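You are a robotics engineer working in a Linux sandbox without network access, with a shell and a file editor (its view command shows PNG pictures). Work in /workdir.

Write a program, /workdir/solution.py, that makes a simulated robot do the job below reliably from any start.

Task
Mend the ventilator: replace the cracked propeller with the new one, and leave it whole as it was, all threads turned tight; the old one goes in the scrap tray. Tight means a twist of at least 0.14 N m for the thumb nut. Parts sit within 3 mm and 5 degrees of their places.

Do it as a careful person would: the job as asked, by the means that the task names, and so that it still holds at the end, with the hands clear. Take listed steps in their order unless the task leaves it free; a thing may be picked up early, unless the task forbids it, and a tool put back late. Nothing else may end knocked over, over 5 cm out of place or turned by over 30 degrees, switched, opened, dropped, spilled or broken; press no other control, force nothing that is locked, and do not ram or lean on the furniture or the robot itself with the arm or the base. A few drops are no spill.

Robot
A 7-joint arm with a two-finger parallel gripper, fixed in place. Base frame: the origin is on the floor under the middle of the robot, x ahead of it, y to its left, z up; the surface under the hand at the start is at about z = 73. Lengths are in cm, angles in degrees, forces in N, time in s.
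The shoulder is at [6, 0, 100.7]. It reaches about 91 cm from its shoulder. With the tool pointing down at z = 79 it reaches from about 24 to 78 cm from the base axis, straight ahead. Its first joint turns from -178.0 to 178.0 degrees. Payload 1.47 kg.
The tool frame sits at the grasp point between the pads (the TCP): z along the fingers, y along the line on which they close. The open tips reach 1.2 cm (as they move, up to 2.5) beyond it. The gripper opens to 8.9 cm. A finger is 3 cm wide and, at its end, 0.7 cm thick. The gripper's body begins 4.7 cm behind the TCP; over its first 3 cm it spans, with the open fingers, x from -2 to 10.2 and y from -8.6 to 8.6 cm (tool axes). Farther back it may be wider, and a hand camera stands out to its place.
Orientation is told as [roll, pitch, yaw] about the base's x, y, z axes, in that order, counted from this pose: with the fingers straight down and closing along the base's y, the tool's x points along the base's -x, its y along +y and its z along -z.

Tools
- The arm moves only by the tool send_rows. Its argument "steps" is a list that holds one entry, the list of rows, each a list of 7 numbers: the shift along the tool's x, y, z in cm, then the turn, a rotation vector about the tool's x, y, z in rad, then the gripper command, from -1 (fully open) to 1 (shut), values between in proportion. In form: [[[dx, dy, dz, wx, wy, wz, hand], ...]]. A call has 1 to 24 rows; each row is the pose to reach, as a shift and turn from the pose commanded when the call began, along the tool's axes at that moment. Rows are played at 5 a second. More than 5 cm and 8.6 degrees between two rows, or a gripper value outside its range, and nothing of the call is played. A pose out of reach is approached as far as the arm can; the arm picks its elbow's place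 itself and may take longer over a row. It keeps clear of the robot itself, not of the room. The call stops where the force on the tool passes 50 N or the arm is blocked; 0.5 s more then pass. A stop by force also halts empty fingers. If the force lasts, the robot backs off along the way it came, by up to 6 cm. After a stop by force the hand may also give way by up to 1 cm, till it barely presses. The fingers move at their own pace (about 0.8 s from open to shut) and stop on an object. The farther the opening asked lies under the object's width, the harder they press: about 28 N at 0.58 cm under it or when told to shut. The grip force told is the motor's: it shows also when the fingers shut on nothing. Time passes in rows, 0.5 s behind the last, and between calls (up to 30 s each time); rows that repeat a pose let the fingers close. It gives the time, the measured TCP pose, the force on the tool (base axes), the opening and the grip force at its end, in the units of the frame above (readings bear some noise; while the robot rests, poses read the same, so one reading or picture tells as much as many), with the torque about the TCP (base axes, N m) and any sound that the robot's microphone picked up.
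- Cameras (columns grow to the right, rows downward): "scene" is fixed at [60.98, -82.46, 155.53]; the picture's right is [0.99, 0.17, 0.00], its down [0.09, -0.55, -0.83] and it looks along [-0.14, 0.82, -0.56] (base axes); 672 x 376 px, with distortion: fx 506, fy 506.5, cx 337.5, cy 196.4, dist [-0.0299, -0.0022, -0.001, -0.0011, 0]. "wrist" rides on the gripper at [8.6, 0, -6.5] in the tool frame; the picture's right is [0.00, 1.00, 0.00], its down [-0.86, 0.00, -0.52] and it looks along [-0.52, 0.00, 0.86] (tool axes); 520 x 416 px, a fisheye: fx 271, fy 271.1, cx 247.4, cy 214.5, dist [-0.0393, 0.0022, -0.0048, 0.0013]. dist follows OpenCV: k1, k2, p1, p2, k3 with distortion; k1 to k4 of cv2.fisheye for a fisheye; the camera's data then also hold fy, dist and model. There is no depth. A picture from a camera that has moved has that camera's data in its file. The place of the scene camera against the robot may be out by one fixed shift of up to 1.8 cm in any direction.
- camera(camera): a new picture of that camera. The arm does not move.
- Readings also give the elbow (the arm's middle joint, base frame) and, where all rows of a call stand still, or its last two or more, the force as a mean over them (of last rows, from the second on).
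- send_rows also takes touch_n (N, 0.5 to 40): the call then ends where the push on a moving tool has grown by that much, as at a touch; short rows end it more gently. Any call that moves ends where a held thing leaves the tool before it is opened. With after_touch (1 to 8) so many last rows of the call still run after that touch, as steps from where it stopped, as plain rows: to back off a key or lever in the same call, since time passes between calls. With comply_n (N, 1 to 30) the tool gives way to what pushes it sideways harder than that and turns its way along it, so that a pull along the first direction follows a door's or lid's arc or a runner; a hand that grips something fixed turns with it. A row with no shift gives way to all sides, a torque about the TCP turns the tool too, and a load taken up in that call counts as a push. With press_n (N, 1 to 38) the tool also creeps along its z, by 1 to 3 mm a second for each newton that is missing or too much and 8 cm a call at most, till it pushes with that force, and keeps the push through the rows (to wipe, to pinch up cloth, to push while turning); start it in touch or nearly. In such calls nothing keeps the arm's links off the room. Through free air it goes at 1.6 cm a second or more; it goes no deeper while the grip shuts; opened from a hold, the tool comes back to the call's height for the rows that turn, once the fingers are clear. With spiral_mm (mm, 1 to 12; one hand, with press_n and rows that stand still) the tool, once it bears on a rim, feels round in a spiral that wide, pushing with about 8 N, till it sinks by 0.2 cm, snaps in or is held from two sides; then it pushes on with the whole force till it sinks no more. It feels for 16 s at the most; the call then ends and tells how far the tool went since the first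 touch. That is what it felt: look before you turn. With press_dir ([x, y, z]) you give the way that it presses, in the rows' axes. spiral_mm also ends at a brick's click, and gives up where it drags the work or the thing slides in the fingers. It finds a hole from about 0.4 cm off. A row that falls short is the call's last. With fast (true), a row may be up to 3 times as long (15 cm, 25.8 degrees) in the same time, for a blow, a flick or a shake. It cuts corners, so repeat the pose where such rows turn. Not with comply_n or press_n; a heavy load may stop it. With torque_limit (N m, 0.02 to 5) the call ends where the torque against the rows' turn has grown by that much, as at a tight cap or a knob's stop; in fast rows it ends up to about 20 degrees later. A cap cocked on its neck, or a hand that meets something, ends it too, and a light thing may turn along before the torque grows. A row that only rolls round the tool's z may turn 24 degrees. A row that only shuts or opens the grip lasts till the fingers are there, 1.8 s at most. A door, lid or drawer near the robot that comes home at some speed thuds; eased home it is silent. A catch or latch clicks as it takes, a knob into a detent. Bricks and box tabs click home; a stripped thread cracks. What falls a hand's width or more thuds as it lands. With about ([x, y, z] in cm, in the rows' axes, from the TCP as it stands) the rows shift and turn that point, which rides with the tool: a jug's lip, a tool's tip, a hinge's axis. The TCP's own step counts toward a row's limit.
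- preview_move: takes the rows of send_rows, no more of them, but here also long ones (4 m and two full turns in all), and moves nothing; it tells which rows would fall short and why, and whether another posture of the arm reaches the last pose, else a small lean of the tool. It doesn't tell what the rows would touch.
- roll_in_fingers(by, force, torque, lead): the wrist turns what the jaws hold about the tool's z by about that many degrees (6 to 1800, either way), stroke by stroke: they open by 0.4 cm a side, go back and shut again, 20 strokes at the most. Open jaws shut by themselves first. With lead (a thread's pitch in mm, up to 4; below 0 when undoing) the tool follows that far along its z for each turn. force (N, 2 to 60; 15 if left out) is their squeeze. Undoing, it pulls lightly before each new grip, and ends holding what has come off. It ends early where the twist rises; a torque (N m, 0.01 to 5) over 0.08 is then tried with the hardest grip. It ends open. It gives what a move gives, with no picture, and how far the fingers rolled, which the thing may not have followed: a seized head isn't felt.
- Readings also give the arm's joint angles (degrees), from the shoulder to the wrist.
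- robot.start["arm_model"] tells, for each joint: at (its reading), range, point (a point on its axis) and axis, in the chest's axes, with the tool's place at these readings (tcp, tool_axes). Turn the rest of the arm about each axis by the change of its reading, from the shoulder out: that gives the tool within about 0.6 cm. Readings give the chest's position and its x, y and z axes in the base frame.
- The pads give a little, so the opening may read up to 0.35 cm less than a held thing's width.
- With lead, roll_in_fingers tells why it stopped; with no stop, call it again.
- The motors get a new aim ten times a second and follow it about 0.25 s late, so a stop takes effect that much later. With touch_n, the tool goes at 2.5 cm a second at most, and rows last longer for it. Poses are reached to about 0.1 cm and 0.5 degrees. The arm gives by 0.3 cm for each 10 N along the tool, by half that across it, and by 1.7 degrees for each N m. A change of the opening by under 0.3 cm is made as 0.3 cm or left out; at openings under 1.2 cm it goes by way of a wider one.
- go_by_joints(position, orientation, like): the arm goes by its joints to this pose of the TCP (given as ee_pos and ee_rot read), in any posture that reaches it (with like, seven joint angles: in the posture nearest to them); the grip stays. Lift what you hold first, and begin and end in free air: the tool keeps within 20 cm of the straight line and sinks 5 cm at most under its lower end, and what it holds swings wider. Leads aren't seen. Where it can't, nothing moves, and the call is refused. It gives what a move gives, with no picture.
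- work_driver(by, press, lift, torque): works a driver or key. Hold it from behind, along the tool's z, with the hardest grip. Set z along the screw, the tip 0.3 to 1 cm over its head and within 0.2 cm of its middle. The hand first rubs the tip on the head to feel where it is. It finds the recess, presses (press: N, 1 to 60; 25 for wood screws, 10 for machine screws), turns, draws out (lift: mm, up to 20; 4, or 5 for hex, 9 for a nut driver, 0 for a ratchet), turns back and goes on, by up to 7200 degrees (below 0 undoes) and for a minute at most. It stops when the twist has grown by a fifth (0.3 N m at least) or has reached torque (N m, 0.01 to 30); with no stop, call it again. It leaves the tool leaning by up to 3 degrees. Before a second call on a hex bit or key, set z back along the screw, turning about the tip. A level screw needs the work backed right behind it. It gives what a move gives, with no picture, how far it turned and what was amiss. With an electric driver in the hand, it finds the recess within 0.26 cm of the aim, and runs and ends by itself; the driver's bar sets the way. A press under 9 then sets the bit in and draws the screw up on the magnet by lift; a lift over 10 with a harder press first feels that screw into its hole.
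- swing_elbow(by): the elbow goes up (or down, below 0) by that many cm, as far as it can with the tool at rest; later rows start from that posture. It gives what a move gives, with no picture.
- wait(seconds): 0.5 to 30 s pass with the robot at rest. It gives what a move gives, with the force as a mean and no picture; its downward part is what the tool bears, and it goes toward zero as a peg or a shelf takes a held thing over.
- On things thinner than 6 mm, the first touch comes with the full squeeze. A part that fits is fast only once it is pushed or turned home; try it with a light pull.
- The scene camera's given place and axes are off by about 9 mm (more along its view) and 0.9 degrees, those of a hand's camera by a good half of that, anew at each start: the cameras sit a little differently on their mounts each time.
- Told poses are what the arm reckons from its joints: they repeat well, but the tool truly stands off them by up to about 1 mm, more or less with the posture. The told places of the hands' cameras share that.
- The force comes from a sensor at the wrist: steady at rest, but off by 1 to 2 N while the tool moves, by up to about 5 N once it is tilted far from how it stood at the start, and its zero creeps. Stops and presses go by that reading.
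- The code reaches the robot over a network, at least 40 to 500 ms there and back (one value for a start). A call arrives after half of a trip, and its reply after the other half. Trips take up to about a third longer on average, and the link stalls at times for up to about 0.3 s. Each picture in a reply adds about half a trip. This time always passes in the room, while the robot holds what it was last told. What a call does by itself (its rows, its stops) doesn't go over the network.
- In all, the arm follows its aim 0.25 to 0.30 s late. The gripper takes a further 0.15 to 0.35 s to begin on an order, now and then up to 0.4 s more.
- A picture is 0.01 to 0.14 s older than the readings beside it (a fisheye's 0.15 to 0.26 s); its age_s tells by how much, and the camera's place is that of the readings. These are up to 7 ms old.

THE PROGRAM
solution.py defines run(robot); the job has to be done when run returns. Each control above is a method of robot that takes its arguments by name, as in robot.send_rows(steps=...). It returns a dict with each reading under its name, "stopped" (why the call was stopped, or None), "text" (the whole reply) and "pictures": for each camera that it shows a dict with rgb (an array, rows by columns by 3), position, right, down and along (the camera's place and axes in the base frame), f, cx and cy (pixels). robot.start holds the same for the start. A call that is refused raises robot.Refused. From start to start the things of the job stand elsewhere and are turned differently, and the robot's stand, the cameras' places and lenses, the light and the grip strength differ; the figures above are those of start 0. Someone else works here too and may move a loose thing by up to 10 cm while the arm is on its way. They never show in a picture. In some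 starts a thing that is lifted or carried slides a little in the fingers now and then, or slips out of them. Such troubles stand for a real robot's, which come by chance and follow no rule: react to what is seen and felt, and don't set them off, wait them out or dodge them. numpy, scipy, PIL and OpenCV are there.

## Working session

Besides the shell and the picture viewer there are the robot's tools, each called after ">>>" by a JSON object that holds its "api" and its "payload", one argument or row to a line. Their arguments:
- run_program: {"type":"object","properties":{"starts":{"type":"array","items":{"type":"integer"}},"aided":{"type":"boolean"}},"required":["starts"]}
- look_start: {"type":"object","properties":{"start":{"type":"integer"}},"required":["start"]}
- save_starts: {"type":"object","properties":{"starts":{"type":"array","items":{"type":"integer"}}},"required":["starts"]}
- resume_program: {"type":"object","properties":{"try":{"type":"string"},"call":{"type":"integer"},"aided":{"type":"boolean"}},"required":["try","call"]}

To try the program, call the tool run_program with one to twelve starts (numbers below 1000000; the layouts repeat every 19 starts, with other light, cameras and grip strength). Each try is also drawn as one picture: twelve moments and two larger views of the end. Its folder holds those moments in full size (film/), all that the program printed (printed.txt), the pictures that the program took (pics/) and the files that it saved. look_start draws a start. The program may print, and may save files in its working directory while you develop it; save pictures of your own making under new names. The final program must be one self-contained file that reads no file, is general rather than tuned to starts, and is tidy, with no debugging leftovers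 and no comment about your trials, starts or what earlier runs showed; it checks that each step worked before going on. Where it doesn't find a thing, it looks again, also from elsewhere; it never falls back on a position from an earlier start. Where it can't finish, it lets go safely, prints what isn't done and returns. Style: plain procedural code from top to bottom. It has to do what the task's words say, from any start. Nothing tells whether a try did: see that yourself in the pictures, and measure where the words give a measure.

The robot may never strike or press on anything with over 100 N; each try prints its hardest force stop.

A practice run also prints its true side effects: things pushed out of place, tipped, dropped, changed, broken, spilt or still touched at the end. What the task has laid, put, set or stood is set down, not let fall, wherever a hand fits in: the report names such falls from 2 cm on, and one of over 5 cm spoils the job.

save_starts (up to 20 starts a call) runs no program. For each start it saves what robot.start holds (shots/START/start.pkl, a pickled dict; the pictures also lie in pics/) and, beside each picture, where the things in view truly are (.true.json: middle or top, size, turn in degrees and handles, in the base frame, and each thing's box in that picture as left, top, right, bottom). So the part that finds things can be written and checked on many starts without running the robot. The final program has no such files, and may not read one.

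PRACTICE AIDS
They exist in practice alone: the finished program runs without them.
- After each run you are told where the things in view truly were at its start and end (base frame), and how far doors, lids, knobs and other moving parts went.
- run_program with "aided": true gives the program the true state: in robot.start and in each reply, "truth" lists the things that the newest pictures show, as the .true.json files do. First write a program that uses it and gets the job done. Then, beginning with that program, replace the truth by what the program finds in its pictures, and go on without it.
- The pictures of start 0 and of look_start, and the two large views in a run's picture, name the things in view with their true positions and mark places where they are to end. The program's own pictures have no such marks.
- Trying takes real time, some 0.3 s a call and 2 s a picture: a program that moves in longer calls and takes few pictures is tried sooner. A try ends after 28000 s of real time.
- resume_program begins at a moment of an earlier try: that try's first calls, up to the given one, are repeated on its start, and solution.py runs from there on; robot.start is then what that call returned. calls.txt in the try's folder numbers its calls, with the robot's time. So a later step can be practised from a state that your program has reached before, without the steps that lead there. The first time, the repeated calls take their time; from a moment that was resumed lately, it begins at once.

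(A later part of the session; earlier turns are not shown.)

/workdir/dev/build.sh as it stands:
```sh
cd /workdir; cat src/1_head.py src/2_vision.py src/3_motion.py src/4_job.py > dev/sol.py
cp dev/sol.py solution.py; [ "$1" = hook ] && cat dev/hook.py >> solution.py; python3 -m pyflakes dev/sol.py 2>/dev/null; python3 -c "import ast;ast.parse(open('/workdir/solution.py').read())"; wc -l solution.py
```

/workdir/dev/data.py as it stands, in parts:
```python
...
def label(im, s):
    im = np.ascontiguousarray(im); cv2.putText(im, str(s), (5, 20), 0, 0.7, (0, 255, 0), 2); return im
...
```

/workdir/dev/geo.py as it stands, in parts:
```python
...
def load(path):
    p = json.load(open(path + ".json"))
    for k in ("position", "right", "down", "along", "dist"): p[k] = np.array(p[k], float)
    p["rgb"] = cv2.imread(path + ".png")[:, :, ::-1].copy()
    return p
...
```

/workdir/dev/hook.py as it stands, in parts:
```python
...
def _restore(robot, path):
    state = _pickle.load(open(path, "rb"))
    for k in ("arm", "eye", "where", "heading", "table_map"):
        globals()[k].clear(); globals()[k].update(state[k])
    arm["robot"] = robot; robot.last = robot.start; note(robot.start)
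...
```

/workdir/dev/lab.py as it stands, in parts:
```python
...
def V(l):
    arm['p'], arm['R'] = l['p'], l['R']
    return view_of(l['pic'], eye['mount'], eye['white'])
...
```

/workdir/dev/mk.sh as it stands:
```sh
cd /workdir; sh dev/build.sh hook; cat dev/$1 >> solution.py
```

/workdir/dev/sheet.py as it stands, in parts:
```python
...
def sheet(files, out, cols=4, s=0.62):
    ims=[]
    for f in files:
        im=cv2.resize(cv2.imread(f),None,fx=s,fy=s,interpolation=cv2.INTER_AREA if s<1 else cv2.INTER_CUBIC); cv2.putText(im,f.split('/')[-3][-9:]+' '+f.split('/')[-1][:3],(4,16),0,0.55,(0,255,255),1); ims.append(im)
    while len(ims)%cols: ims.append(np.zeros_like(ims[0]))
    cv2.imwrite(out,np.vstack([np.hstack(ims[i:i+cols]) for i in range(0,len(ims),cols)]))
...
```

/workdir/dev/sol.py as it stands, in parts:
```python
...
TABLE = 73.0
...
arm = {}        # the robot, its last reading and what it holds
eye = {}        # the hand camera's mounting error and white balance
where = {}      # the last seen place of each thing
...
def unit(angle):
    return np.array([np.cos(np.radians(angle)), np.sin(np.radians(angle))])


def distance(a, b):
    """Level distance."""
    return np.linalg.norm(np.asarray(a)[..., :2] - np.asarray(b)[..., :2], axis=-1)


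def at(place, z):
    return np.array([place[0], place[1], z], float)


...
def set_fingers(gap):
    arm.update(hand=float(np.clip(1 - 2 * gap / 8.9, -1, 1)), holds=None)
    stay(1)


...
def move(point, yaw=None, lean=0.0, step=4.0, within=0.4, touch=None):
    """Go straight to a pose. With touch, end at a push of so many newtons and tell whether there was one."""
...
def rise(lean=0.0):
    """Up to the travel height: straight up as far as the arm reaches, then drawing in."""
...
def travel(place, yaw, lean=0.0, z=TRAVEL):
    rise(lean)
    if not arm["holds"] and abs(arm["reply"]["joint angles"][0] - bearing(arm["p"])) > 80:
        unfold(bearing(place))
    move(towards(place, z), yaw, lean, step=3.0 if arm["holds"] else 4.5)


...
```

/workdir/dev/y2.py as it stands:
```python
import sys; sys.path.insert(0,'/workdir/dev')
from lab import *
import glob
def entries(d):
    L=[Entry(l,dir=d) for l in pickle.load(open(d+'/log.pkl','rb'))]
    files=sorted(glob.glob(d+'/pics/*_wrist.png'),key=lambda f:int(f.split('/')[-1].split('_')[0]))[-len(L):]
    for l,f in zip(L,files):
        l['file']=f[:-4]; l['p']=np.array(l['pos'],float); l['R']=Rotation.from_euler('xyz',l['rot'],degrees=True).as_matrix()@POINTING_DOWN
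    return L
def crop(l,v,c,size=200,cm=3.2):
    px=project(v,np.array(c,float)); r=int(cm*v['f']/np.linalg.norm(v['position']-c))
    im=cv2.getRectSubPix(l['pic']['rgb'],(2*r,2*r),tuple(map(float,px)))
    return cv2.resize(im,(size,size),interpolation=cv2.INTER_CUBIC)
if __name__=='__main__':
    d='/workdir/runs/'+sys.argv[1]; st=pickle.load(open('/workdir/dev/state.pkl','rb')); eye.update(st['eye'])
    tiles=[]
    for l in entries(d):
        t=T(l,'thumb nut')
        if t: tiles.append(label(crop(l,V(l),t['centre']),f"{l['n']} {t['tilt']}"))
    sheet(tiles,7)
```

>>> {"api": "run_program", "payload": {
  "starts": [139,140,141,142,143,144,145,146,147,148,149,150],
  "aided": true
}}

```text
start 139: the program ran to its end; ended at 486 s after 212 calls; force stops 0; side effects: none; picture: runs/063_start139/film.png
truly, at the start (base frame, cm): ventilator middle [52.8, 39.4, 79.6], turned -41.0 degrees; new propeller middle [67.0, 20.1, 74.6], turned -141.0 degrees; thumb nut middle [52.8, 39.4, 86.1], turned -41.0 degrees; wire guard middle [52.8, 39.4, 87.5], turned -41.0 degrees; cracked propeller middle [52.8, 39.4, 83.4], turned -41.0 degrees; scrap top [30.5, 59.9, 73.4], turned -55.0 degrees
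truly, at the end (base frame, cm): ventilator middle [52.8, 39.4, 79.6], turned -41.0 degrees; new propeller middle [67.0, 20.1, 74.6], turned -141.0 degrees; thumb nut middle [52.4, 15.5, 74.0], turned -165.0 degrees; wire guard middle [72.8, 0.0, 75.2], turned -50.0 degrees; cracked propeller middle [52.8, 39.4, 83.4], turned -41.0 degrees
The nut is not in the fingers; looking for it.
FAIL the fingers do not get round the nut n 210 [52.4 15.5 74. ] tilt 0 rH 23.9 rG 25.6 rP 15.4 rT 48.6 span 49 room 8.4

start 140: the program ran to its end; ended at 762 s after 351 calls; force stops 0; side effects: none; picture: runs/063_start140/film.png
truly, at the start (base frame, cm): ventilator middle [46.3, 33.2, 79.6], turned -46.0 degrees; new propeller middle [55.4, 7.8, 74.6], turned -171.0 degrees; thumb nut middle [46.3, 33.2, 86.1], turned -46.0 degrees; wire guard middle [46.3, 33.2, 87.5], turned -46.0 degrees; cracked propeller middle [46.3, 33.2, 83.4], turned -46.0 degrees; scrap top [25.7, 47.9, 73.4], turned -23.0 degrees
truly, at the end (base frame, cm): ventilator middle [46.2, 33.2, 79.6], turned -46.0 degrees; new propeller middle [55.4, 7.8, 74.6], turned -171.0 degrees; thumb nut middle [42.4, 31.3, 80.4], turned -54.0 degrees; wire guard middle [67.9, -8.5, 75.2], turned -66.0 degrees; cracked propeller middle [46.2, 33.2, 83.4], turned -43.0 degrees; scrap top [25.7, 47.9, 73.4], turned -23.0 degrees
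drop at [61. 23. 94.] -> None The nut is not in the fingers; looking for it.
OK n 215
drop at [66. 19. 89.] -> [73.1 22.  74.5] tilt 90 rH 29.1 rG 30.9 rP 22.6 rT 53.5 span 71 room 14.0 The nut is not in the fingers; looking for it.
OK n 300
drop at [58. 25. 94.] -> [42.4 31.3 80.4] tilt 81 rH 4.4 rG 47.3 rP 26.9 rT 23.0 span 48 room 0.0 The nut is not in the fingers; looking for it.
FAIL the nut is not to be found n 350 [42.4 31.3 80.4] tilt 81 rH 4.4 rG 47.3 rP 26.9 rT 23.0 span 48 room 0.0

start 141: the program ran to its end; ended at 571 s after 249 calls; force stops 0; side effects: none; picture: runs/063_start141/film.png
truly, at the start (base frame, cm): ventilator middle [55.9, 41.4, 79.6], turned -43.0 degrees; new propeller middle [69.3, 18.6, 74.6], turned -164.0 degrees; thumb nut middle [55.9, 41.4, 86.1], turned -43.0 degrees; wire guard middle [55.9, 41.4, 87.5], turned -43.0 degrees; cracked propeller middle [55.9, 41.4, 83.4], turned -43.0 degrees; scrap top [32.1, 53.1, 73.4], turned -58.0 degrees
truly, at the end (base frame, cm): ventilator middle [55.9, 41.4, 79.6], turned -43.0 degrees; new propeller middle [69.3, 18.6, 74.6], turned -164.0 degrees; thumb nut middle [61.0, 34.1, 74.2], turned -133.0 degrees; wire guard middle [73.1, -1.1, 75.2], turned -52.0 degrees; cracked propeller middle [55.9, 41.4, 83.4], turned -43.0 degrees
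drop at [54. 18. 89.] -> [54.3 20.4 74.5] tilt 90 rH 21.1 rG 28.6 rP 15.2 rT 40.2 span 52 room 12.8 The nut is not in the fingers; looking for it.
OK n 197
drop at [54. 18. 86.] -> [61.  34.1 74.2] tilt 162 rH 9.0 rG 37.3 rP 17.6 rT 35.6 span 65 room 0.4 The nut is not in the fingers; looking for it.
FAIL the nut is not to be found n 248 [61.  34.1 74.2] tilt 162 rH 9.0 rG 37.3 rP 17.6 rT 35.6 span 65 room 0.4

start 142: the program ran to its end; ended at 696 s after 267 calls; force stops 0; side effects: none; picture: runs/063_start142/film.png
truly, at the start (base frame, cm): ventilator middle [46.9, 45.2, 79.6], turned -57.0 degrees; new propeller middle [66.4, 21.3, 74.6], turned -170.0 degrees; thumb nut middle [46.9, 45.2, 86.1], turned -57.0 degrees; wire guard middle [46.9, 45.2, 87.5], turned -57.0 degrees; cracked propeller middle [46.9, 45.2, 83.4], turned -57.0 degrees; scrap top [17.6, 57.9, 73.4], turned -67.0 degrees; scrap tray middle [17.6, 57.9, 74.2], turned -67.0 degrees
truly, at the end (base frame, cm): 
drop at [63.  6. 85.] -> [60.5  5.2 74. ] tilt 180 rH 42.3 rG 23.0 rP 17.2 rT 68.1 span 55 room 11.5 The nut is not in the fingers; looking for it.
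OK n 217
drop at [51. 35. 94.] -> None The nut is not in the fingers; looking for it.
FAIL the nut is not to be found n 266 None

start 143: the program ran to its end; ended at 496 s after 219 calls; force stops 0; side effects: none; picture: runs/063_start143/film.png
truly, at the start (base frame, cm): ventilator middle [45.2, 29.0, 79.6], turned -48.0 degrees; new propeller middle [64.5, 12.4, 74.6], turned 80.0 degrees; thumb nut middle [45.2, 29.0, 86.1], turned -48.0 degrees; wire guard middle [45.2, 29.0, 87.5], turned -48.0 degrees; cracked propeller middle [45.2, 29.0, 83.4], turned -48.0 degrees; scrap top [23.3, 44.7, 73.4], turned -27.0 degrees; scrap tray middle [23.3, 44.7, 74.2], turned -27.0 degrees
truly, at the end (base frame, cm): ventilator middle [45.2, 29.0, 79.6], turned -49.0 degrees; new propeller middle [64.5, 12.4, 74.6], turned 80.0 degrees; thumb nut middle [53.4, 19.4, 74.0], turned -29.0 degrees; wire guard middle [72.2, -6.4, 75.2], turned -58.0 degrees; cracked propeller middle [45.1, 29.0, 83.4], turned -49.0 degrees; scrap top [23.3, 44.7, 73.4], turned -27.0 degrees
drop at [51.  6. 94.] -> [53.4 19.4 74. ] tilt 0 rH 12.5 rG 32.1 rP 13.2 rT 39.0 span 51 room 2.9 The nut is not in the fingers; looking for it.
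FAIL the fingers do not get round the nut n 217 [53.4 19.4 74. ] tilt 0 rH 12.5 rG 32.1 rP 13.2 rT 39.0 span 51 room 2.9

start 144: the program ran to its end; ended at 427 s after 147 calls; force stops 0; side effects: none; picture: runs/063_start144/film.png
truly, at the start (base frame, cm): ventilator middle [44.5, 49.6, 79.6], turned -46.0 degrees; new propeller middle [69.0, 28.2, 74.6], turned 47.0 degrees; thumb nut middle [44.5, 49.6, 86.1], turned -46.0 degrees; wire guard middle [44.5, 49.6, 87.5], turned -46.0 degrees; cracked propeller middle [44.5, 49.6, 83.4], turned -46.0 degrees; scrap top [23.0, 67.3, 73.4], turned -15.0 degrees
truly, at the end (base frame, cm): ventilator middle [44.5, 49.6, 79.6], turned -46.0 degrees; new propeller middle [69.0, 28.2, 74.6], turned 47.0 degrees; wire guard middle [72.2, 8.0, 75.2], turned -61.0 degrees; cracked propeller middle [44.5, 49.6, 83.4], turned -43.0 degrees; scrap top [23.0, 67.3, 73.4], turned -15.0 degrees
drop at [45. 50. 94.] -> [40.8 46.7 80. ] tilt 172 rH 4.7 rG 49.9 rP 33.7 rT 26.3 span 58 room 0.0 The nut is not in the fingers; looking for it.
FAIL the nut is not to be found n 146 [40.8 46.7 80. ] tilt 172 rH 4.8 rG 49.9 rP 33.7 rT 26.3 span 58 room 0.0

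start 145: the program ran to its end; ended at 404 s after 150 calls; force stops 0; side effects: none; picture: runs/063_start145/film.png
truly, at the start (base frame, cm): ventilator middle [44.2, 35.0, 79.6], turned -40.0 degrees; new propeller middle [60.1, 13.1, 74.6], turned 92.0 degrees; thumb nut middle [44.2, 35.0, 86.1], turned -40.0 degrees; wire guard middle [44.2, 35.0, 87.5], turned -40.0 degrees; cracked propeller middle [44.2, 35.0, 83.4], turned -40.0 degrees; scrap top [25.5, 52.1, 73.4], turned -47.0 degrees
truly, at the end (base frame, cm): ventilator middle [44.2, 35.0, 79.6], turned -40.0 degrees; new propeller middle [60.1, 13.1, 74.6], turned 92.0 degrees; thumb nut middle [49.5, 25.8, 74.0], turned -41.0 degrees; wire guard middle [66.2, -6.7, 75.2], turned -55.0 degrees; cracked propeller middle [44.2, 35.0, 83.4], turned -40.0 degrees; scrap top [25.5, 52.1, 73.4], turned -47.0 degrees
drop at [45. 17. 94.] -> [49.5 25.8 74. ] tilt 0 rH 10.5 rG 36.7 rP 16.6 rT 35.5 span 51 room 1.6 The nut is not in the fingers; looking for it.
FAIL the nut is not to be found n 149 [49.5 25.8 74. ] tilt 0 rH 10.5 rG 36.7 rP 16.6 rT 35.5 span 51 room 1.6

start 146: the program ran to its end; ended at 417 s after 155 calls; force stops 0; side effects: none; picture: runs/063_start146/film.png
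truly, at the start (base frame, cm): ventilator middle [41.8, 44.5, 79.6], turned -43.0 degrees; new propeller middle [59.4, 26.8, 74.6], turned 75.0 degrees; thumb nut middle [41.8, 44.5, 86.1], turned -43.0 degrees; wire guard middle [41.8, 44.5, 87.5], turned -43.0 degrees; cracked propeller middle [41.8, 44.5, 83.4], turned -43.0 degrees; scrap top [24.4, 64.1, 73.4], turned -66.0 degrees
truly, at the end (base frame, cm): ventilator middle [41.7, 44.4, 79.6], turned -43.0 degrees; new propeller middle [59.4, 26.8, 74.6], turned 75.0 degrees; thumb nut middle [41.2, 39.8, 80.5], turned 68.0 degrees; wire guard middle [70.2, 9.8, 75.2], turned -54.0 degrees; cracked propeller middle [41.7, 44.4, 83.4], turned -37.0 degrees; scrap top [24.4, 64.1, 73.4], turned -66.0 degrees
drop at [42. 44. 94.] -> [41.2 39.8 80.5] tilt 86 rH 4.7 rG 41.9 rP 22.4 rT 28.5 span 53 room 0.0 The nut is not in the fingers; looking for it.
FAIL the nut is not to be found n 154 [41.2 39.8 80.5] tilt 86 rH 4.6 rG 41.9 rP 22.4 rT 28.5 span 53 room 0.0

start 147: the program ran to its end; ended at 430 s after 156 calls; force stops 0; side effects: none; picture: runs/063_start147/film.png
truly, at the start (base frame, cm): ventilator middle [46.6, 31.3, 79.6], turned -24.0 degrees; new propeller middle [68.4, 6.8, 74.6], turned -139.0 degrees; thumb nut middle [46.6, 31.3, 86.1], turned -24.0 degrees; wire guard middle [46.6, 31.3, 87.5], turned -24.0 degrees; cracked propeller middle [46.6, 31.3, 83.4], turned -24.0 degrees; scrap top [29.1, 54.5, 73.4], turned -49.0 degrees; scrap tray middle [29.1, 54.5, 74.2], turned -49.0 degrees; ventilator leaflet middle [63.5, 59.5, 86.3], turned -30.0 degrees
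truly, at the end (base frame, cm): ventilator middle [46.5, 31.3, 79.6], turned -24.0 degrees; new propeller middle [68.4, 6.8, 74.6], turned -139.0 degrees; thumb nut middle [49.0, 27.9, 80.4], turned -162.0 degrees; wire guard middle [71.5, -13.2, 75.2], turned -43.0 degrees; cracked propeller middle [46.5, 31.3, 83.4], turned -18.0 degrees; scrap top [29.1, 54.5, 73.4], turned -49.0 degrees
drop at [48. 26. 94.] -> [49.  27.9 80.4] tilt 81 rH 4.2 rG 46.8 rP 28.7 rT 31.8 span 51 room 0.0 The nut is not in the fingers; looking for it.
FAIL the nut is not to be found n 155 [49.  27.9 80.4] tilt 81 rH 4.1 rG 46.8 rP 28.7 rT 31.8 span 51 room 0.0

start 148: the program ran to its end; ended at 461 s after 174 calls; force stops 1, the hardest at 56 N; side effects: none; picture: runs/063_start148/film.png
truly, at the start (base frame, cm): ventilator middle [43.9, 36.0, 79.6], turned -46.0 degrees; new propeller middle [55.3, 11.1, 74.6], turned -117.0 degrees; thumb nut middle [43.9, 36.0, 86.1], turned -46.0 degrees; wire guard middle [43.9, 36.0, 87.5], turned -46.0 degrees; cracked propeller middle [43.9, 36.0, 83.4], turned -46.0 degrees; scrap top [22.0, 46.7, 73.4], turned -48.0 degrees; ventilator leaflet middle [64.9, 53.6, 86.3], turned -60.0 degrees; scrap tray middle [22.0, 46.7, 74.2], turned -48.0 degrees
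truly, at the end (base frame, cm): ventilator middle [43.9, 36.0, 79.6], turned -46.0 degrees; new propeller middle [55.3, 11.1, 74.6], turned -117.0 degrees; thumb nut middle [4.8, 53.5, 74.5], turned -164.0 degrees; wire guard middle [65.7, -6.7, 75.2], turned -66.0 degrees; cracked propeller middle [43.9, 36.0, 83.4], turned -46.0 degrees; scrap top [22.0, 46.7, 73.4], turned -48.0 degrees; scrap tray middle [22.0, 46.7, 74.2], turned -48.0 degrees
drop at [40. 13. 89.] -> None The nut is not in the fingers; looking for it.
FAIL the arm was stopped: stopped in row 2: the force on the tool passed its limit at 56 N (the readings are from after the stop); the commanded pose is now the measured one n 172 None

start 149: the program ran to its end; ended at 518 s after 186 calls; force stops 0; side effects: none; picture: runs/063_start149/film.png
truly, at the start (base frame, cm): ventilator middle [38.5, 39.5, 79.6], turned -57.0 degrees; new propeller middle [52.3, 19.0, 74.6], turned 126.0 degrees; thumb nut middle [38.5, 39.5, 86.1], turned -57.0 degrees; wire guard middle [38.5, 39.5, 87.5], turned -57.0 degrees; cracked propeller middle [38.5, 39.5, 83.4], turned -57.0 degrees; scrap top [22.9, 61.0, 73.4], turned -46.0 degrees; scrap tray middle [22.9, 61.0, 74.2], turned -46.0 degrees
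truly, at the end (base frame, cm): ventilator middle [38.5, 39.5, 79.6], turned -57.0 degrees; new propeller middle [52.3, 19.0, 74.6], turned 126.0 degrees; thumb nut middle [44.7, 27.8, 74.5], turned -33.0 degrees; wire guard middle [59.4, -0.3, 75.2], turned -77.0 degrees; cracked propeller middle [38.6, 39.6, 83.4], turned -57.0 degrees; scrap top [22.9, 61.0, 73.4], turned -46.0 degrees
drop at [37. 16. 86.] -> [44.7 27.8 74.5] tilt 90 rH 13.3 rG 31.7 rP 11.6 rT 39.1 span 48 room 3.6 The nut is not in the fingers; looking for it.
FAIL the fingers do not get round the nut n 184 [44.7 27.8 74.5] tilt 90 rH 13.3 rG 31.7 rP 11.6 rT 39.1 span 48 room 3.6

start 150: the program ran to its end; ended at 426 s after 144 calls; force stops 0; side effects: none; picture: runs/063_start150/film.png
truly, at the start (base frame, cm): ventilator middle [52.3, 51.3, 79.6], turned -31.0 degrees; new propeller middle [74.7, 34.3, 74.6], turned 88.0 degrees; thumb nut middle [52.3, 51.3, 86.1], turned -31.0 degrees; wire guard middle [52.3, 51.3, 87.5], turned -31.0 degrees; cracked propeller middle [52.3, 51.3, 83.4], turned -31.0 degrees; scrap top [23.4, 57.9, 73.4], turned -52.0 degrees
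truly, at the end (base frame, cm): ventilator middle [52.3, 51.3, 79.6], turned -31.0 degrees; new propeller middle [74.7, 34.3, 74.6], turned 88.0 degrees; thumb nut middle [53.4, 41.5, 74.0], turned -153.0 degrees; wire guard middle [53.0, 27.5, 75.2], turned -21.0 degrees; cracked propeller middle [52.3, 51.3, 83.4], turned -31.0 degrees; scrap top [23.4, 57.9, 73.4], turned -52.0 degrees
drop at [59. 32. 94.] -> [53.4 41.5 74. ] tilt 0 rH 9.9 rG 14.0 rP 22.5 rT 34.6 span 63 room 1.6 The nut is not in the fingers; looking for it.
FAIL the nut is not to be found n 143 [53.4 41.5 74. ] tilt 0 rH 9.9 rG 14.0 rP 22.5 rT 34.6 span 63 room 1.6
```

```bash
cd /workdir; cat > dev/ts.sh <<'EOF'
#!/bin/sh
awk -v a=$2 -v b=$3 '$1>=a && $1<=b' /workdir/runs/$1/trace.txt | grep -v "wait {" | sed -e 's/remove_nut\///; s/put_nut_on\///; s/_test\///; s/handle_nut\///; s/handle\///; s/step\///; s/take\///; s/the force on the tool changed.*/TOUCH/' | sed -E 's/CAM.*(thumb[^;]*).*/CAM \1/; s/CAM (ventilator|new|wire|cracked).*/CAM -/; s/ e[0-9]+ j7=([-0-9.]+) J\[[^]]*\]b[-0-9]+/ j\1/; s/ T\[[^]]*\]//; s/ t[0-9.]+ / /' | tr -d "'" | cut -c1-${4:-190}
EOF
sh dev/ts.sh 063_start139 95 150; echo; sh dev/ts.sh 063_start148 118 174 230 | tail -32
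```

```text
95 approach/locate/search/travel/move  {n: 3, d: [7.32, -2.79, 0.0]} -> [44.9, 18.1, 93.98] [-0.3, 0.0, -40.0] F[0.2, 0.0, 0.6] g4.76 j-117.8 
97 approach/locate/search/look CAM thumb [44.9, 18.1, 74.0] -156.0 0
98 approach/travel/move  {n: 2, d: [-0.04, 0.01, -0.02]} -> [44.94, 18.1, 94.0] [0.1, -0.3, -35.0] F[0.1, 0.0, 0.6] g4.76 j-122.8 
99 approach/move  {touch_n: 8, n: 23, d: [0.01, -0.02, 11.0]} -> [44.95, 18.08, 83.05] [0.4, 0.2, -35.0] F[0.1, 0.1, 0.6] g4.76 j-117.8 
100 approach/move  {touch_n: 8, n: 2, d: [-0.03, 0.01, 0.1]} -> [45.1, 18.03, 82.92] [-0.3, 0.1, -35.0] F[0.0, -0.1, 0.6] g4.76 j-116.9 
102 approach/look CAM thumb [44.9, 18.1, 74.0] -156.0 0
103 approach/move  {touch_n: 8, n: 10, d: [0.1, -0.0, 4.16]} -> [44.95, 18.04, 78.76] [0.0, -0.1, -35.0] F[0.0, 0.0, 0.8] g4.76 j-112.9 
105 approach/look CAM thumb [44.9, 18.1, 74.0] -156.0 0
106 approach/move  {touch_n: 3, n: 7, d: [0.01, 0.04, 2.83]} -> [44.93, 18.14, 75.99] [0.0, -0.1, -35.0] F[0.1, 0.1, 0.7] g4.76 j-109.7 
108 approach/look CAM thumb [44.9, 18.1, 74.0] -156.0 0
109 squeeze/set_fingers/stay  {n: 1, d: [0.0, 0.0, 0.0]} -> [44.95, 18.13, 75.89] [0.0, -0.1, -35.0] F[0.06, -0.03, 0.7] g3.0 j-109.6 
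110 move  {touch_n: 6, n: 5, d: [-0.0, -0.0, -1.56]} -> [44.92, 18.11, 77.47] [0.0, -0.1, -35.0] F[0.1, 0.1, 0.4] g3.0 j-111.3 
111 rise/move  {n: 8, d: [-0.03, -0.0, -16.53]} -> [44.99, 18.14, 94.04] [0.0, -0.1, -35.0] F[0.1, 0.1, 0.5] g3.0 j-122.6 
112 park/set_down/travel/move  {n: 4, d: [-7.55, 2.12, 0.05]} -> [52.42, 15.52, 93.96] [0.0, 0.0, -40.0] F[0.0, 0.2, 0.6] g3.0 j-119.5 
113 park/set_down/move  {n: 6, d: [0.04, 0.0, 13.51]} -> [52.36, 15.58, 80.45] [-0.1, 0.0, -40.0] F[-0.1, 0.0, 0.6] g3.0 j-113.7 
114 park/set_down/move  {touch_n: 2.5, n: 8, d: [-0.05, -0.0, 3.3]} -> [52.37, 15.55, 77.14] [-0.1, 0.0, -40.0] F[0.0, 0.0, 0.5] g3.0 j-111.7 
115 park/set_down/move  {touch_n: 2.5, n: 13, d: [-0.02, 0.01, 2.39]} -> [52.41, 15.52, 75.8] [-0.1, 0.0, -40.0] F[-0.2, -0.2, 1.2] g3.0 j-110.9 stopped in row 9: TOUCH
116 park/set_down/let_go/set_fingers/stay  {n: 1, d: [0.0, 0.0, 0.0]} -> [52.4, 15.51, 75.79] [0.2, 0.4, -40.0] F[-0.15, -0.08, 0.88] g4.8 j-111.6 
117 park/set_down/let_go/move  {n: 4, d: [0.02, 0.01, -2.5]} -> [52.38, 15.6, 78.33] [0.2, 0.4, -40.0] F[-0.1, 0.0, 0.3] g4.8 j-113.0 
118 park/set_down/let_go/rise/move  {n: 8, d: [0.11, 0.05, -15.67]} -> [52.38, 15.64, 93.97] [0.0, 0.0, -40.0] F[-0.3, -0.1, 0.7] g4.8 j-119.3 
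119 approach/set_fingers/stay  {n: 1, d: [0.0, 0.0, 0.0]} -> [52.38, 15.64, 93.98] [-0.1, 0.0, -40.0] F[-0.17, -0.09, 0.79] g4.8 j-119.3 
120 approach/travel/move  {n: 2, d: [-0.07, -0.07, -0.02]} -> [52.38, 15.52, 93.96] [-0.1, 0.0, -40.0] F[-0.2, 0.1, 0.7] g4.8 j-119.4 
122 approach/locate/search/look CAM thumb [52.4, 15.5, 74.0] -165.0 0
123 approach/travel/move  {n: 2, d: [-0.11, -0.02, -0.04]} -> [52.51, 15.46, 94.06] [-0.1, 0.0, -40.0] F[-0.3, -0.1, 0.8] g4.8 j-119.5 
124 approach/move  {touch_n: 8, n: 24, d: [0.04, -0.04, 11.0]} -> [52.45, 15.42, 83.0] [-0.1, 0.0, -40.0] F[-0.3, 0.0, 0.8] g4.8 j-115.1 
125 approach/move  {touch_n: 8, n: 2, d: [0.02, 0.01, 0.05]} -> [52.45, 15.42, 83.02] [-0.1, 0.0, -40.0] F[-0.1, 0.0, 0.8] g4.8 j-115.2 
127 approach/look CAM thumb [52.4, 15.5, 74.0] -165.0 0
128 approach/move  {touch_n: 8, n: 10, d: [0.02, 0.02, 4.26]} -> [52.46, 15.49, 78.71] [0.2, -0.3, -40.0] F[-0.2, 0.1, 0.6] g4.8 j-112.5 
130 approach/look CAM thumb [52.4, 15.5, 74.0] -165.0 0
131 approach/move  {n: 4, d: [-0.01, 0.01, -2.0]} -> [52.42, 15.48, 80.77] [-0.1, 0.0, -40.0] F[-0.3, -0.2, 0.7] g4.8 j-113.8 
132 approach/travel/rise/move  {n: 7, d: [0.0, -0.02, -13.23]} -> [52.45, 15.46, 93.91] [-0.1, 0.0, -40.0] F[-0.3, 0.0, 0.7] g4.8 j-119.4 
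133 approach/travel/move  {n: 8, d: [-6.08, 15.92, -0.12]} -> [67.3, 23.7, 94.06] [-0.1, 0.2, -95.1] F[-0.2, 0.0, 0.6] g4.8 j-58.9 
135 approach/locate/search/look CAM thumb [52.4, 15.5, 74.0] -165.0 0
136 approach/locate/search/travel/move  {n: 5, d: [-9.57, -14.19, 0.04]} -> [52.33, 15.41, 94.02] [0.2, -0.3, -95.0] F[-0.2, 0.1, 0.7] g4.8 j-64.9 
138 approach/locate/search/look CAM thumb [52.4, 15.5, 74.0] -165.0 0
139 approach/travel/move  {n: 8, d: [-0.0, 0.03, 0.02]} -> [52.4, 15.39, 94.05] [0.2, 0.1, -40.0] F[-0.1, -0.1, 0.8] g4.8 j-120.2 
140 approach/move  {touch_n: 8, n: 23, d: [0.02, -0.0, 11.0]} -> [52.37, 15.47, 83.01] [0.1, 0.1, -40.1] F[-0.2, 0.0, 0.7] g4.8 j-116.7 
141 approach/move  {touch_n: 8, n: 2, d: [-0.03, -0.01, 0.06]} -> [52.37, 15.46, 82.9] [0.1, 0.1, -40.1] F[-0.2, -0.1, 0.8] g4.8 j-116.6 
143 approach/look CAM thumb [52.4, 15.5, 74.0] -165.0 0
144 approach/move  {touch_n: 8, n: 10, d: [-0.14, -0.0, 4.17]} -> [52.53, 15.35, 78.72] [-0.5, 0.0, -40.0] F[-0.1, -0.2, 0.7] g4.8 j-114.1 
146 approach/look CAM thumb [52.4, 15.5, 74.0] -165.0 0
147 approach/move  {n: 3, d: [0.0, -0.02, -2.0]} -> [52.44, 15.34, 80.71] [-0.1, -0.3, -40.1] F[-0.3, 0.0, 0.5] g4.8 j-115.0 
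148 approach/travel/rise/move  {n: 7, d: [-0.07, -0.02, -13.29]} -> [52.47, 15.32, 94.03] [0.3, 0.0, -40.1] F[-0.3, 0.0, 0.6] g4.8 j-120.3 
149 approach/travel/move  {n: 8, d: [-5.91, 15.99, 0.11]} -> [67.28, 23.82, 94.03] [-0.2, 0.0, -94.8] F[-0.1, 0.1, 1.0] g4.8 j-60.1 

139 approach/locate/search/look CAM 
140 approach/locate/search/travel/move  {n: 2, d: [0.35, 3.52, 0.03]} -> [42.19, 15.75, 93.99] [-0.2, -0.1, -40.3] F[-0.6, 0.6, 0.4] g4.81 j-122.4 
142 approach/locate/search/look CAM 
143 approach/travel/move  {n: 2, d: [-0.09, 0.01, 0.0]} -> [42.32, 15.62, 93.99] [-0.1, -0.1, -40.3] F[-0.8, 0.6, 0.2] g4.81 j-122.5 
144 approach/move  {touch_n: 8, n: 23, d: [0.1, 0.01, 11.0]} -> [42.18, 15.71, 82.97] [-0.1, -0.1, -39.9] F[-0.9, 0.8, 0.4] g4.81 j-117.0 
145 approach/move  {touch_n: 8, n: 2, d: [-0.08, 0.01, 0.02]} -> [42.21, 15.62, 83.01] [0.2, 0.3, -39.9] F[-0.6, 0.7, 0.3] g4.81 j-118.0 
147 approach/look CAM 
148 approach/move  {touch_n: 8, n: 10, d: [0.0, 0.02, 4.26]} -> [42.23, 15.73, 78.74] [-0.2, -0.1, -39.9] F[-0.7, 0.8, 0.5] g4.81 j-111.7 
150 approach/look CAM 
151 approach/move  {touch_n: 3, n: 7, d: [-0.0, -0.06, 2.8]} -> [42.2, 15.63, 75.88] [-0.2, -0.1, -39.9] F[-0.9, 0.6, 0.3] g4.81 j-107.5 
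153 approach/look CAM 
154 squeeze/set_fingers/stay  {n: 1, d: [0.0, 0.0, 0.0]} -> [42.21, 15.63, 75.9] [-0.2, -0.1, -39.9] F[-0.86, 0.65, 0.31] g2.96 j-107.5 
155 move  {touch_n: 6, n: 5, d: [-0.0, -0.01, -1.55]} -> [42.16, 15.59, 77.41] [0.1, 0.3, -39.8] F[-0.9, 0.6, 0.2] g2.96 j-111.0 
156 rise/move  {n: 8, d: [0.09, 0.03, -16.59]} -> [42.06, 15.68, 94.12] [0.0, -0.1, -39.8] F[-0.6, 0.4, 0.1] g2.96 j-123.9 
157 park/set_down/travel/move  {n: 17, d: [37.59, 28.95, 0.05]} -> [31.96, 61.95, 93.89] [0.0, 0.1, -112.6] F[-0.6, 0.6, 0.1] g2.96 j10.8 
158 park/set_down/move  {n: 21, d: [-0.09, -0.24, 13.44]} -> [31.7, 62.01, 80.55] [0.1, 65.1, -112.8] F[-1.2, 1.0, -0.4] g2.96 j51.5 
159 park/set_down/move  {touch_n: 2.5, n: 8, d: [-3.09, 0.02, 1.41]} -> [31.7, 61.94, 77.1] [0.1, 64.9, -112.3] F[-1.1, 0.7, 0.2] g2.96 j51.6 
160 park/set_down/move  {touch_n: 2.5, n: 13, d: [-2.11, -0.0, 1.03]} -> [31.71, 61.94, 77.05] [0.1, 64.8, -112.3] F[-0.8, 1.1, 0.6] g2.96 j51.5 stopped in row 3: TOUCH
161 park/set_down/move  {touch_n: 2.5, n: 13, d: [-2.07, -0.01, 1.01]} -> [31.74, 61.94, 77.0] [0.2, 64.7, -112.2] F[-1.2, 0.6, 1.6] g2.96 j51.4 stopped in row 3: TOUCH
162 park/set_down/move  {touch_n: 2.5, n: 13, d: [-2.02, -0.04, 0.99]} -> [31.74, 61.94, 76.98] [0.2, 64.6, -112.2] F[-0.9, 0.9, 1.3] g2.96 j51.2 stopped in row 3: TOUCH
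163 park/set_down/rise/move  {n: 8, d: [15.37, 0.03, -7.3]} -> [31.75, 61.78, 94.03] [0.0, 65.2, -112.5] F[-0.8, 0.7, -0.1] g2.96 j52.6 
164 park/set_down/travel/move/raise_elbow swing_elbow {by: 30} -> [31.73, 61.86, 93.98] [-0.1, 65.2, -112.5] F[-1.2, 0.7, -0.2] g2.96 j20.4 out of reach, approached as far as the arm can: row 1
165 park/set_down/travel/move  {n: 11, d: [-7.9, -20.81, -17.1]} -> [5.24, 52.34, 93.96] [0.4, 65.2, -88.9] F[-1.3, 0.9, 0.0] g2.96 j4.5 
166 park/set_down/move  {n: 21, d: [-12.25, 0.03, 5.7]} -> [5.34, 52.38, 80.46] [-0.7, 65.1, -89.9] F[-1.0, 0.9, 0.2] g2.96 j10.8 
167 park/set_down/move  {touch_n: 2.5, n: 8, d: [-3.0, -0.01, 1.39]} -> [5.32, 52.41, 77.11] [0.7, 64.6, -88.6] F[-1.2, 0.9, 0.0] g2.96 j11.6 
168 park/set_down/move  {touch_n: 2.5, n: 13, d: [-2.14, -0.02, 0.98]} -> [5.32, 52.38, 75.42] [0.0, 65.4, -89.3] F[-1.1, 0.8, 0.4] g2.96 j11.8 stopped in row 11: TOUCH
169 park/set_down/let_go/set_fingers/stay  {n: 1, d: [0.0, 0.0, 0.0]} -> [5.32, 52.38, 75.42] [-0.1, 65.4, -89.3] F[-1.16, 1.08, 0.19] g4.84 j11.8 
170 park/set_down/let_go/move  {n: 4, d: [2.27, -0.0, -1.04]} -> [5.34, 52.35, 77.9] [0.1, 65.0, -89.2] F[-0.9, 1.0, 0.1] g4.84 j11.1 
171 park/set_down/let_go/rise/move  {n: 9, d: [14.59, 0.01, -6.8]} -> [6.08, 51.25, 93.48] [-0.8, 2.3, -90.8] F[7.7, -27.1, -3.8] g4.84 j2.9 
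172 park/set_down/let_go/rise/move  {n: 2, d: [1.11, -0.76, -0.47]} -> [6.07, 51.31, 93.49] [-1.0, 3.2, -90.8] F[-0.7, -0.4, -2.0] g4.84 j2.5 stops so far: 1, the hardest at 56 N | stopped in row 2: the force on the tool passed it
173 withdraw/move  {n: 13, d: [-8.43, -0.16, -16.01]} -> [6.03, 42.41, 109.27] [-1.2, -0.4, 0.0] F[-0.7, 0.6, 0.4] g4.84 j-93.2 stops so far: 1, the hardest at 56 N
174 withdraw/move  {n: 2, d: [-0.03, -0.4, 0.28]} -> [6.1, 41.98, 108.9] [-0.3, -0.2, -0.1] F[-0.7, 0.6, 0.2] g4.84 j-93.9 stops so far: 1, the hardest at 56 N
```

```bash
cd /workdir/dev; cat > z5.py <<'EOF'
from y2 import *
tiles=[]
for k in (141,143,145,149,150):
    d=f'/workdir/runs/063_start{k}'
    st=pickle.load(open(d+'/state_remove_nut.pkl','rb')); eye.update(st['eye'])
    L=[l for l in entries(d) if T(l,'thumb nut') and T(l,'thumb nut')['centre'][2]<76 and distance(T(l,'thumb nut')['centre'],st['where']['housing'])<14]
    L=L[1:7] if len(L)>6 else (L*6)[:6]
    tiles+=[label(crop(l,V(l),T(l,'thumb nut')['centre'],210,8),f"{k} {l['n']}") for l in L]
sheet(tiles,6)
EOF
python3 z5.py; sh ts.sh 063_start143 125 150 | grep -v CAM; sh ts.sh 063_start149 112 135 | grep -v CAM
```

```text
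127 approach/locate/search/travel/move  {n: 8, d: [-0.01, 0.0, -0.0]} -> [53.32, 19.26, 94.03] [0.2, 0.0, 2.2] F[0.1, -0.1, 0.0] g4.76 j-157.4 
130 approach/travel/move  {n: 21, d: [-0.03, -0.04, 0.02]} -> [53.37, 19.22, 94.02] [0.2, -0.1, -157.8] F[0.1, 0.0, 0.1] g4.76 j1.3 
131 approach/travel/move  {n: 10, d: [-0.01, 0.01, 0.02]} -> [53.38, 19.2, 94.02] [0.2, -0.1, 134.8] F[0.2, 0.1, -0.1] g4.76 j67.8 
132 approach/move  {touch_n: 8, n: 23, d: [-0.0, -0.03, 11.0]} -> [53.38, 19.18, 82.94] [-0.1, 0.1, 134.9] F[0.1, 0.1, 0.0] g4.76 j68.5 
133 approach/move  {touch_n: 8, n: 2, d: [-0.04, -0.01, -0.01]} -> [53.31, 19.29, 82.96] [-0.1, 0.1, 135.4] F[0.2, 0.2, 0.3] g4.76 j68.1 
136 approach/move  {touch_n: 8, n: 10, d: [-0.03, 0.06, 4.21]} -> [53.35, 19.17, 78.91] [0.1, -0.3, 134.8] F[0.9, -1.2, 4.0] g4.76 j68.5 
137 approach/move  {touch_n: 8, n: 2, d: [-0.13, 0.0, 0.16]} -> [53.41, 19.17, 78.9] [-0.3, -0.2, 134.9] F[0.7, -3.6, 6.3] g4.76 j68.4 
138 approach/move  {touch_n: 8, n: 2, d: [-0.17, 0.04, 0.15]} -> [53.41, 19.17, 78.89] [-0.4, -0.2, 134.8] F[3.8, -2.9, 6.3] g4.76 j68.5 
141 approach/move  {touch_n: 3, n: 7, d: [-0.16, 0.06, 2.94]} -> [53.41, 19.16, 78.86] [-0.3, -0.3, 134.8] F[0.5, -0.8, 0.1] g4.76 j68.4 stopped in row 2: TOUCH
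142 approach/move  {n: 4, d: [-0.01, -0.01, -2.0]} -> [53.38, 19.18, 80.89] [-0.3, 0.0, 134.8] F[-0.1, -0.2, -0.3] g4.76 j68.5 
143 approach/travel/rise/move  {n: 7, d: [0.0, -0.07, -13.11]} -> [53.43, 19.23, 94.06] [0.3, 0.2, 134.8] F[-0.1, 0.2, -0.2] g4.76 j68.2 
144 approach/travel/move  {n: 2, d: [-0.14, 0.1, 0.06]} -> [53.29, 19.27, 93.95] [0.1, -0.2, 134.8] F[-0.1, 0.1, 0.1] g4.76 j67.8 
147 approach/travel/move  {n: 2, d: [0.02, -0.01, -0.06]} -> [53.24, 19.25, 93.98] [-0.3, 0.0, 135.3] F[-0.3, 0.1, -0.1] g4.76 j67.3 
148 approach/move  {touch_n: 8, n: 24, d: [0.04, 0.0, 11.0]} -> [53.31, 19.28, 83.0] [0.0, 0.4, 134.8] F[0.0, 0.2, -0.1] g4.76 j69.0 
149 approach/move  {touch_n: 8, n: 2, d: [0.01, 0.01, 0.05]} -> [53.36, 19.28, 82.95] [0.2, -0.3, 134.8] F[0.2, 0.1, -0.1] g4.76 j68.4 
112 approach/travel/move  {n: 9, d: [-9.01, 14.18, 0.14]} -> [52.94, 22.58, 93.78] [-0.6, -0.1, -95.0] F[0.1, -0.1, 0.1] g4.85 j-55.3 
115 approach/locate/search/travel/move  {n: 5, d: [-7.68, -14.94, -0.05]} -> [37.34, 16.29, 93.96] [0.3, 0.1, -95.0] F[0.3, -0.2, -0.3] g4.85 j-66.3 
118 approach/travel/move  {n: 9, d: [-0.11, 0.02, -0.03]} -> [37.33, 16.16, 93.99] [0.0, 0.0, -34.9] F[0.7, -0.1, 0.0] g4.85 j-122.6 
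119 approach/move  {touch_n: 8, n: 23, d: [-0.02, 0.07, 11.0]} -> [37.44, 16.22, 83.05] [0.0, 0.0, -35.0] F[0.4, -0.1, 0.1] g4.85 j-120.4 
120 approach/move  {touch_n: 8, n: 2, d: [0.03, -0.04, 0.1]} -> [37.35, 16.2, 82.94] [0.0, 0.0, -35.0] F[0.4, -0.2, -0.1] g4.85 j-120.4 
123 approach/move  {touch_n: 8, n: 10, d: [-0.05, -0.03, 4.2]} -> [37.4, 16.13, 78.71] [0.0, 0.0, -35.0] F[0.3, 0.0, 0.0] g4.85 j-118.2 
126 approach/move  {touch_n: 3, n: 7, d: [0.02, -0.0, 2.77]} -> [37.38, 16.21, 75.93] [0.0, 0.0, -35.0] F[0.2, 0.0, 0.3] g4.85 j-115.5 
129 squeeze/set_fingers/stay  {n: 1, d: [0.0, 0.0, 0.0]} -> [37.38, 16.21, 75.95] [0.1, 0.0, -35.0] F[0.16, 0.03, 0.36] g2.96 j-115.5 
130 move  {touch_n: 6, n: 4, d: [-0.0, 0.0, -1.5]} -> [37.38, 16.14, 77.45] [-0.5, 0.1, -35.0] F[0.2, 0.1, 0.1] g2.96 j-116.5 
131 rise/move  {n: 8, d: [0.03, -0.14, -16.55]} -> [37.34, 16.12, 94.08] [-0.1, -0.2, -35.0] F[0.0, -0.2, 0.0] g2.96 j-122.9 
132 there_and_back/travel/move  {n: 9, d: [12.47, 19.9, 0.0]} -> [38.58, 39.64, 94.04] [0.2, -0.4, 20.2] F[0.3, 0.1, -0.4] g2.96 j-145.9 
133 there_and_back/park/set_down/travel/move  {n: 9, d: [9.25, -21.68, -0.1]} -> [37.48, 16.03, 93.99] [-0.2, -0.2, -34.9] F[0.4, -0.1, 0.0] g2.96 j-122.6 
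134 there_and_back/park/set_down/move  {n: 3, d: [0.1, 0.03, 8.12]} -> [37.46, 16.13, 85.93] [-0.3, -0.1, -34.8] F[-0.1, 0.0, 0.2] g4.44 j-121.3 heard: thud
```

View /workdir/pics/a.png

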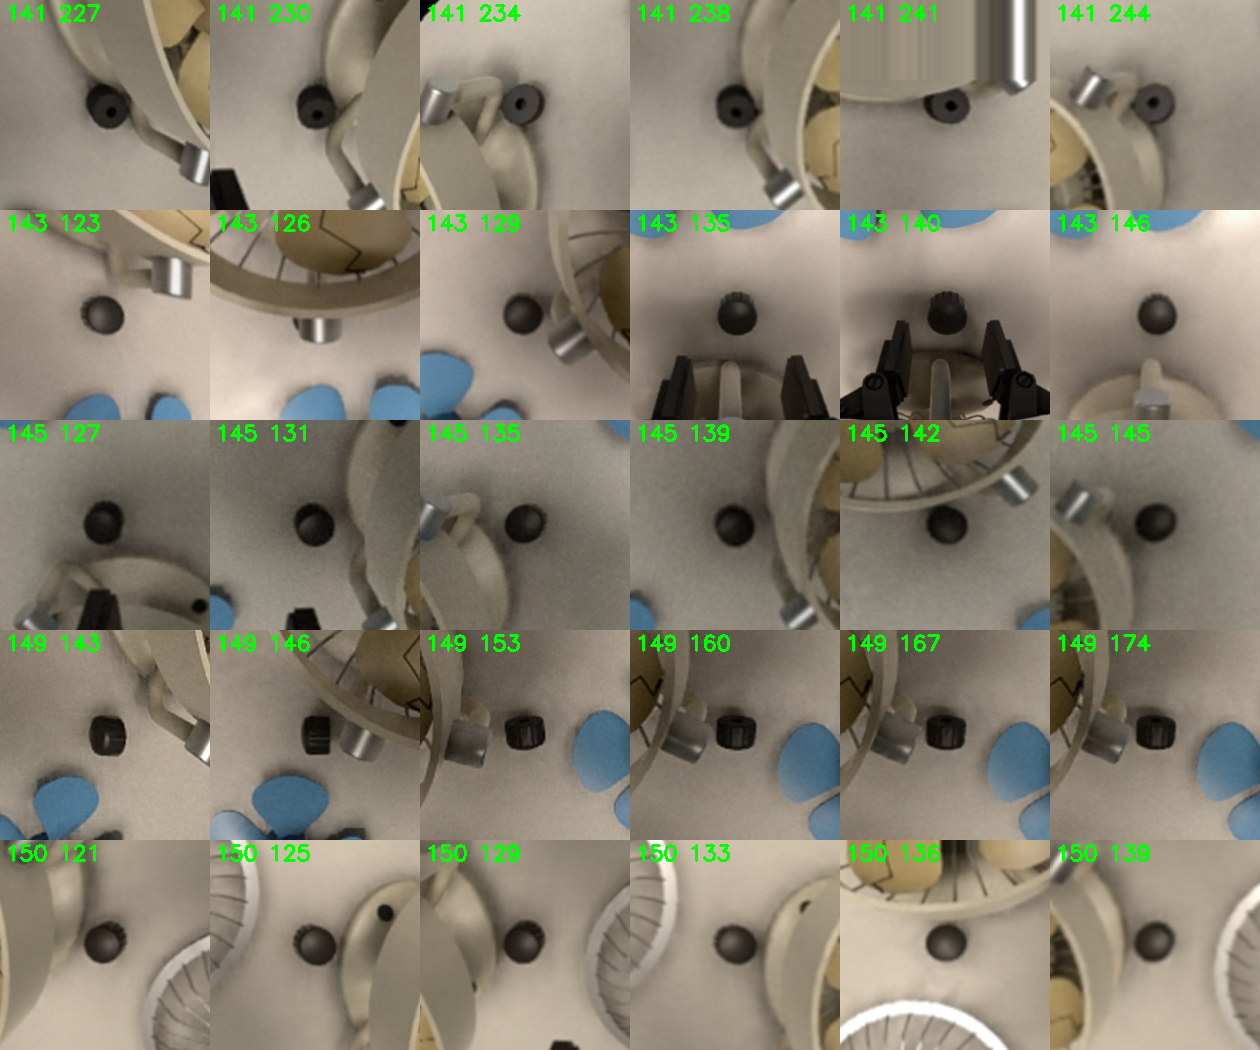

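```bash
cd /workdir; python3 - <<'EOF'
import json,glob
f=sorted(glob.glob('shots/*/pics/*scene.true.json')+glob.glob('shots/*/*scene.true.json'))[0]
for t in json.load(open(f)):
    if 'ventilator'==t.get('name'): print(t)
EOF
grep "^#" runs/063_start143/trace.txt; grep -n "remove_nut" runs/063_start143/trace.txt | tail -2 | cut -c1-120
cat > dev/drv7.py <<'EOF'
def _test(robot):
    _restore(robot, "/workdir/runs/063_start143/state_remove_nut.pkl")
    arm.update(hand=0.0, holds=None); set_fingers(3.0)
    h = where["housing"]
    spot = np.array([40.0, 15.0]); side = -50
    # lowest TCP at a lean over the bare table
    for lean in (-25, -35, -42, -50):
        yaw = -230
        p = np.array([47.0, 8.0])
        travel(p, yaw); move(at(p, TABLE + 8), yaw, lean, step=2)
        move(at(p, TABLE + 2.0), yaw, lean, step=0.3, touch=2.5)
        print("lean", lean, "lowest", round(arm["p"][2] - TABLE, 2), arm["reply"]["ft_torque"])
        move(at(p, TABLE + 8), yaw, lean, step=2)
    set_fingers(4.8)
    for side in (-48, -75, -110):
        for lean in (-18, -28, -36):
            yaw = side - 180
            travel(h[:2] + 16 * unit(side), yaw); move(at(h[:2] + 16 * unit(side), TABLE + 8), yaw, lean, step=2)
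            move(at(h[:2] + 15.5 * unit(side), TABLE + 3.2), yaw, lean, step=0.5, touch=3)
            z = arm["p"][2]
            move(at(h[:2] + 9 * unit(side), z), yaw, lean, step=0.3, touch=2.5)
            print("side", side, "lean", lean, "z", round(z - TABLE, 2), "nearest", round(float(distance(arm["p"], h)), 2), arm["reply"]["ft_torque"])
            move(at(h[:2] + 16 * unit(side), TABLE + 6), yaw, lean, step=2)
    rise()
EOF
sh dev/mk.sh drv7.py
```

```text
# remove_guard after call 47
# remove_nut after call 68
87:85 t296.1 step/remove_nut/handle_nut/handle/take/unscrew/roll roll_in_fingers {'by': -720, 'force': 25, 'lead': -1.25
89:87 t298.0 remove_nut/handle_nut/handle/take/move  {'touch_n': 6, 'n': 2, 'd': [0.0, 0.0, -0.23]} -> [45.18, 28.89, 89
1248 solution.pyTraceback (most recent call last):
  File "<stdin>", line 4, in <module>
AttributeError: 'str' object has no attribute 'get'
```

>>> {"api": "resume_program", "payload": {
  "try": "063_start143",
  "call": 68,
  "aided": true
}}

```text
start 143: the program ran to its end; ended at 299 s after 84 calls; force stops 0; side effects: none; picture: runs/064_start143/film.png
truly, at the start (base frame, cm): ventilator middle [45.2, 29.0, 79.6], turned -48.0 degrees; new propeller middle [64.5, 12.4, 74.6], turned 80.0 degrees; thumb nut middle [45.2, 29.0, 86.1], turned -48.0 degrees; wire guard middle [45.2, 29.0, 87.5], turned -48.0 degrees; cracked propeller middle [45.2, 29.0, 83.4], turned -48.0 degrees; scrap top [23.3, 44.7, 73.4], turned -27.0 degrees; scrap tray middle [23.3, 44.7, 74.2], turned -27.0 degrees
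truly, at the end (base frame, cm): ventilator middle [45.2, 29.0, 79.6], turned -49.0 degrees; new propeller middle [64.5, 12.6, 74.6], turned 78.0 degrees; thumb nut middle [45.2, 29.0, 86.1], turned -49.0 degrees; wire guard middle [72.2, -6.4, 75.2], turned -58.0 degrees; cracked propeller middle [45.2, 29.0, 83.4], turned -49.0 degrees; scrap top [23.3, 44.7, 73.4], turned -27.0 degrees; scrap tray middle [23.3, 44.7, 74.2], turned -27.0 degrees
lean -25 lowest 2.89 [-0.12, 0.04, 0.05]
lean -35 lowest 2.93 [-0.16, -0.01, 0.07]
lean -42 lowest 2.89 [-0.22, -0.06, 0.08]
lean -50 lowest 3.13 [-0.23, -0.08, 0.1]
side -48 lean -18 z 3.2 nearest 11.42 [-0.1, 0.03, 0.02]
side -48 lean -28 z 3.16 nearest 9.93 [-0.08, 0.02, 0.05]
side -48 lean -36 z 3.24 nearest 9.06 [-0.17, 0.06, 0.11]
side -75 lean -18 z 3.29 nearest 11.39 [-0.01, 0.01, 0.01]
side -75 lean -28 z 3.27 nearest 9.73 [-0.11, -0.02, 0.04]
side -75 lean -36 z 3.21 nearest 9.82 [-0.22, 0.01, 0.05]
side -110 lean -18 z 3.17 nearest 11.48 [0.04, -0.04, -0.01]
side -110 lean -28 z 3.19 nearest 9.77 [-0.11, 0.01, -0.02]
side -110 lean -36 z 3.27 nearest 8.94 [-0.08, -0.06, -0.06]
```

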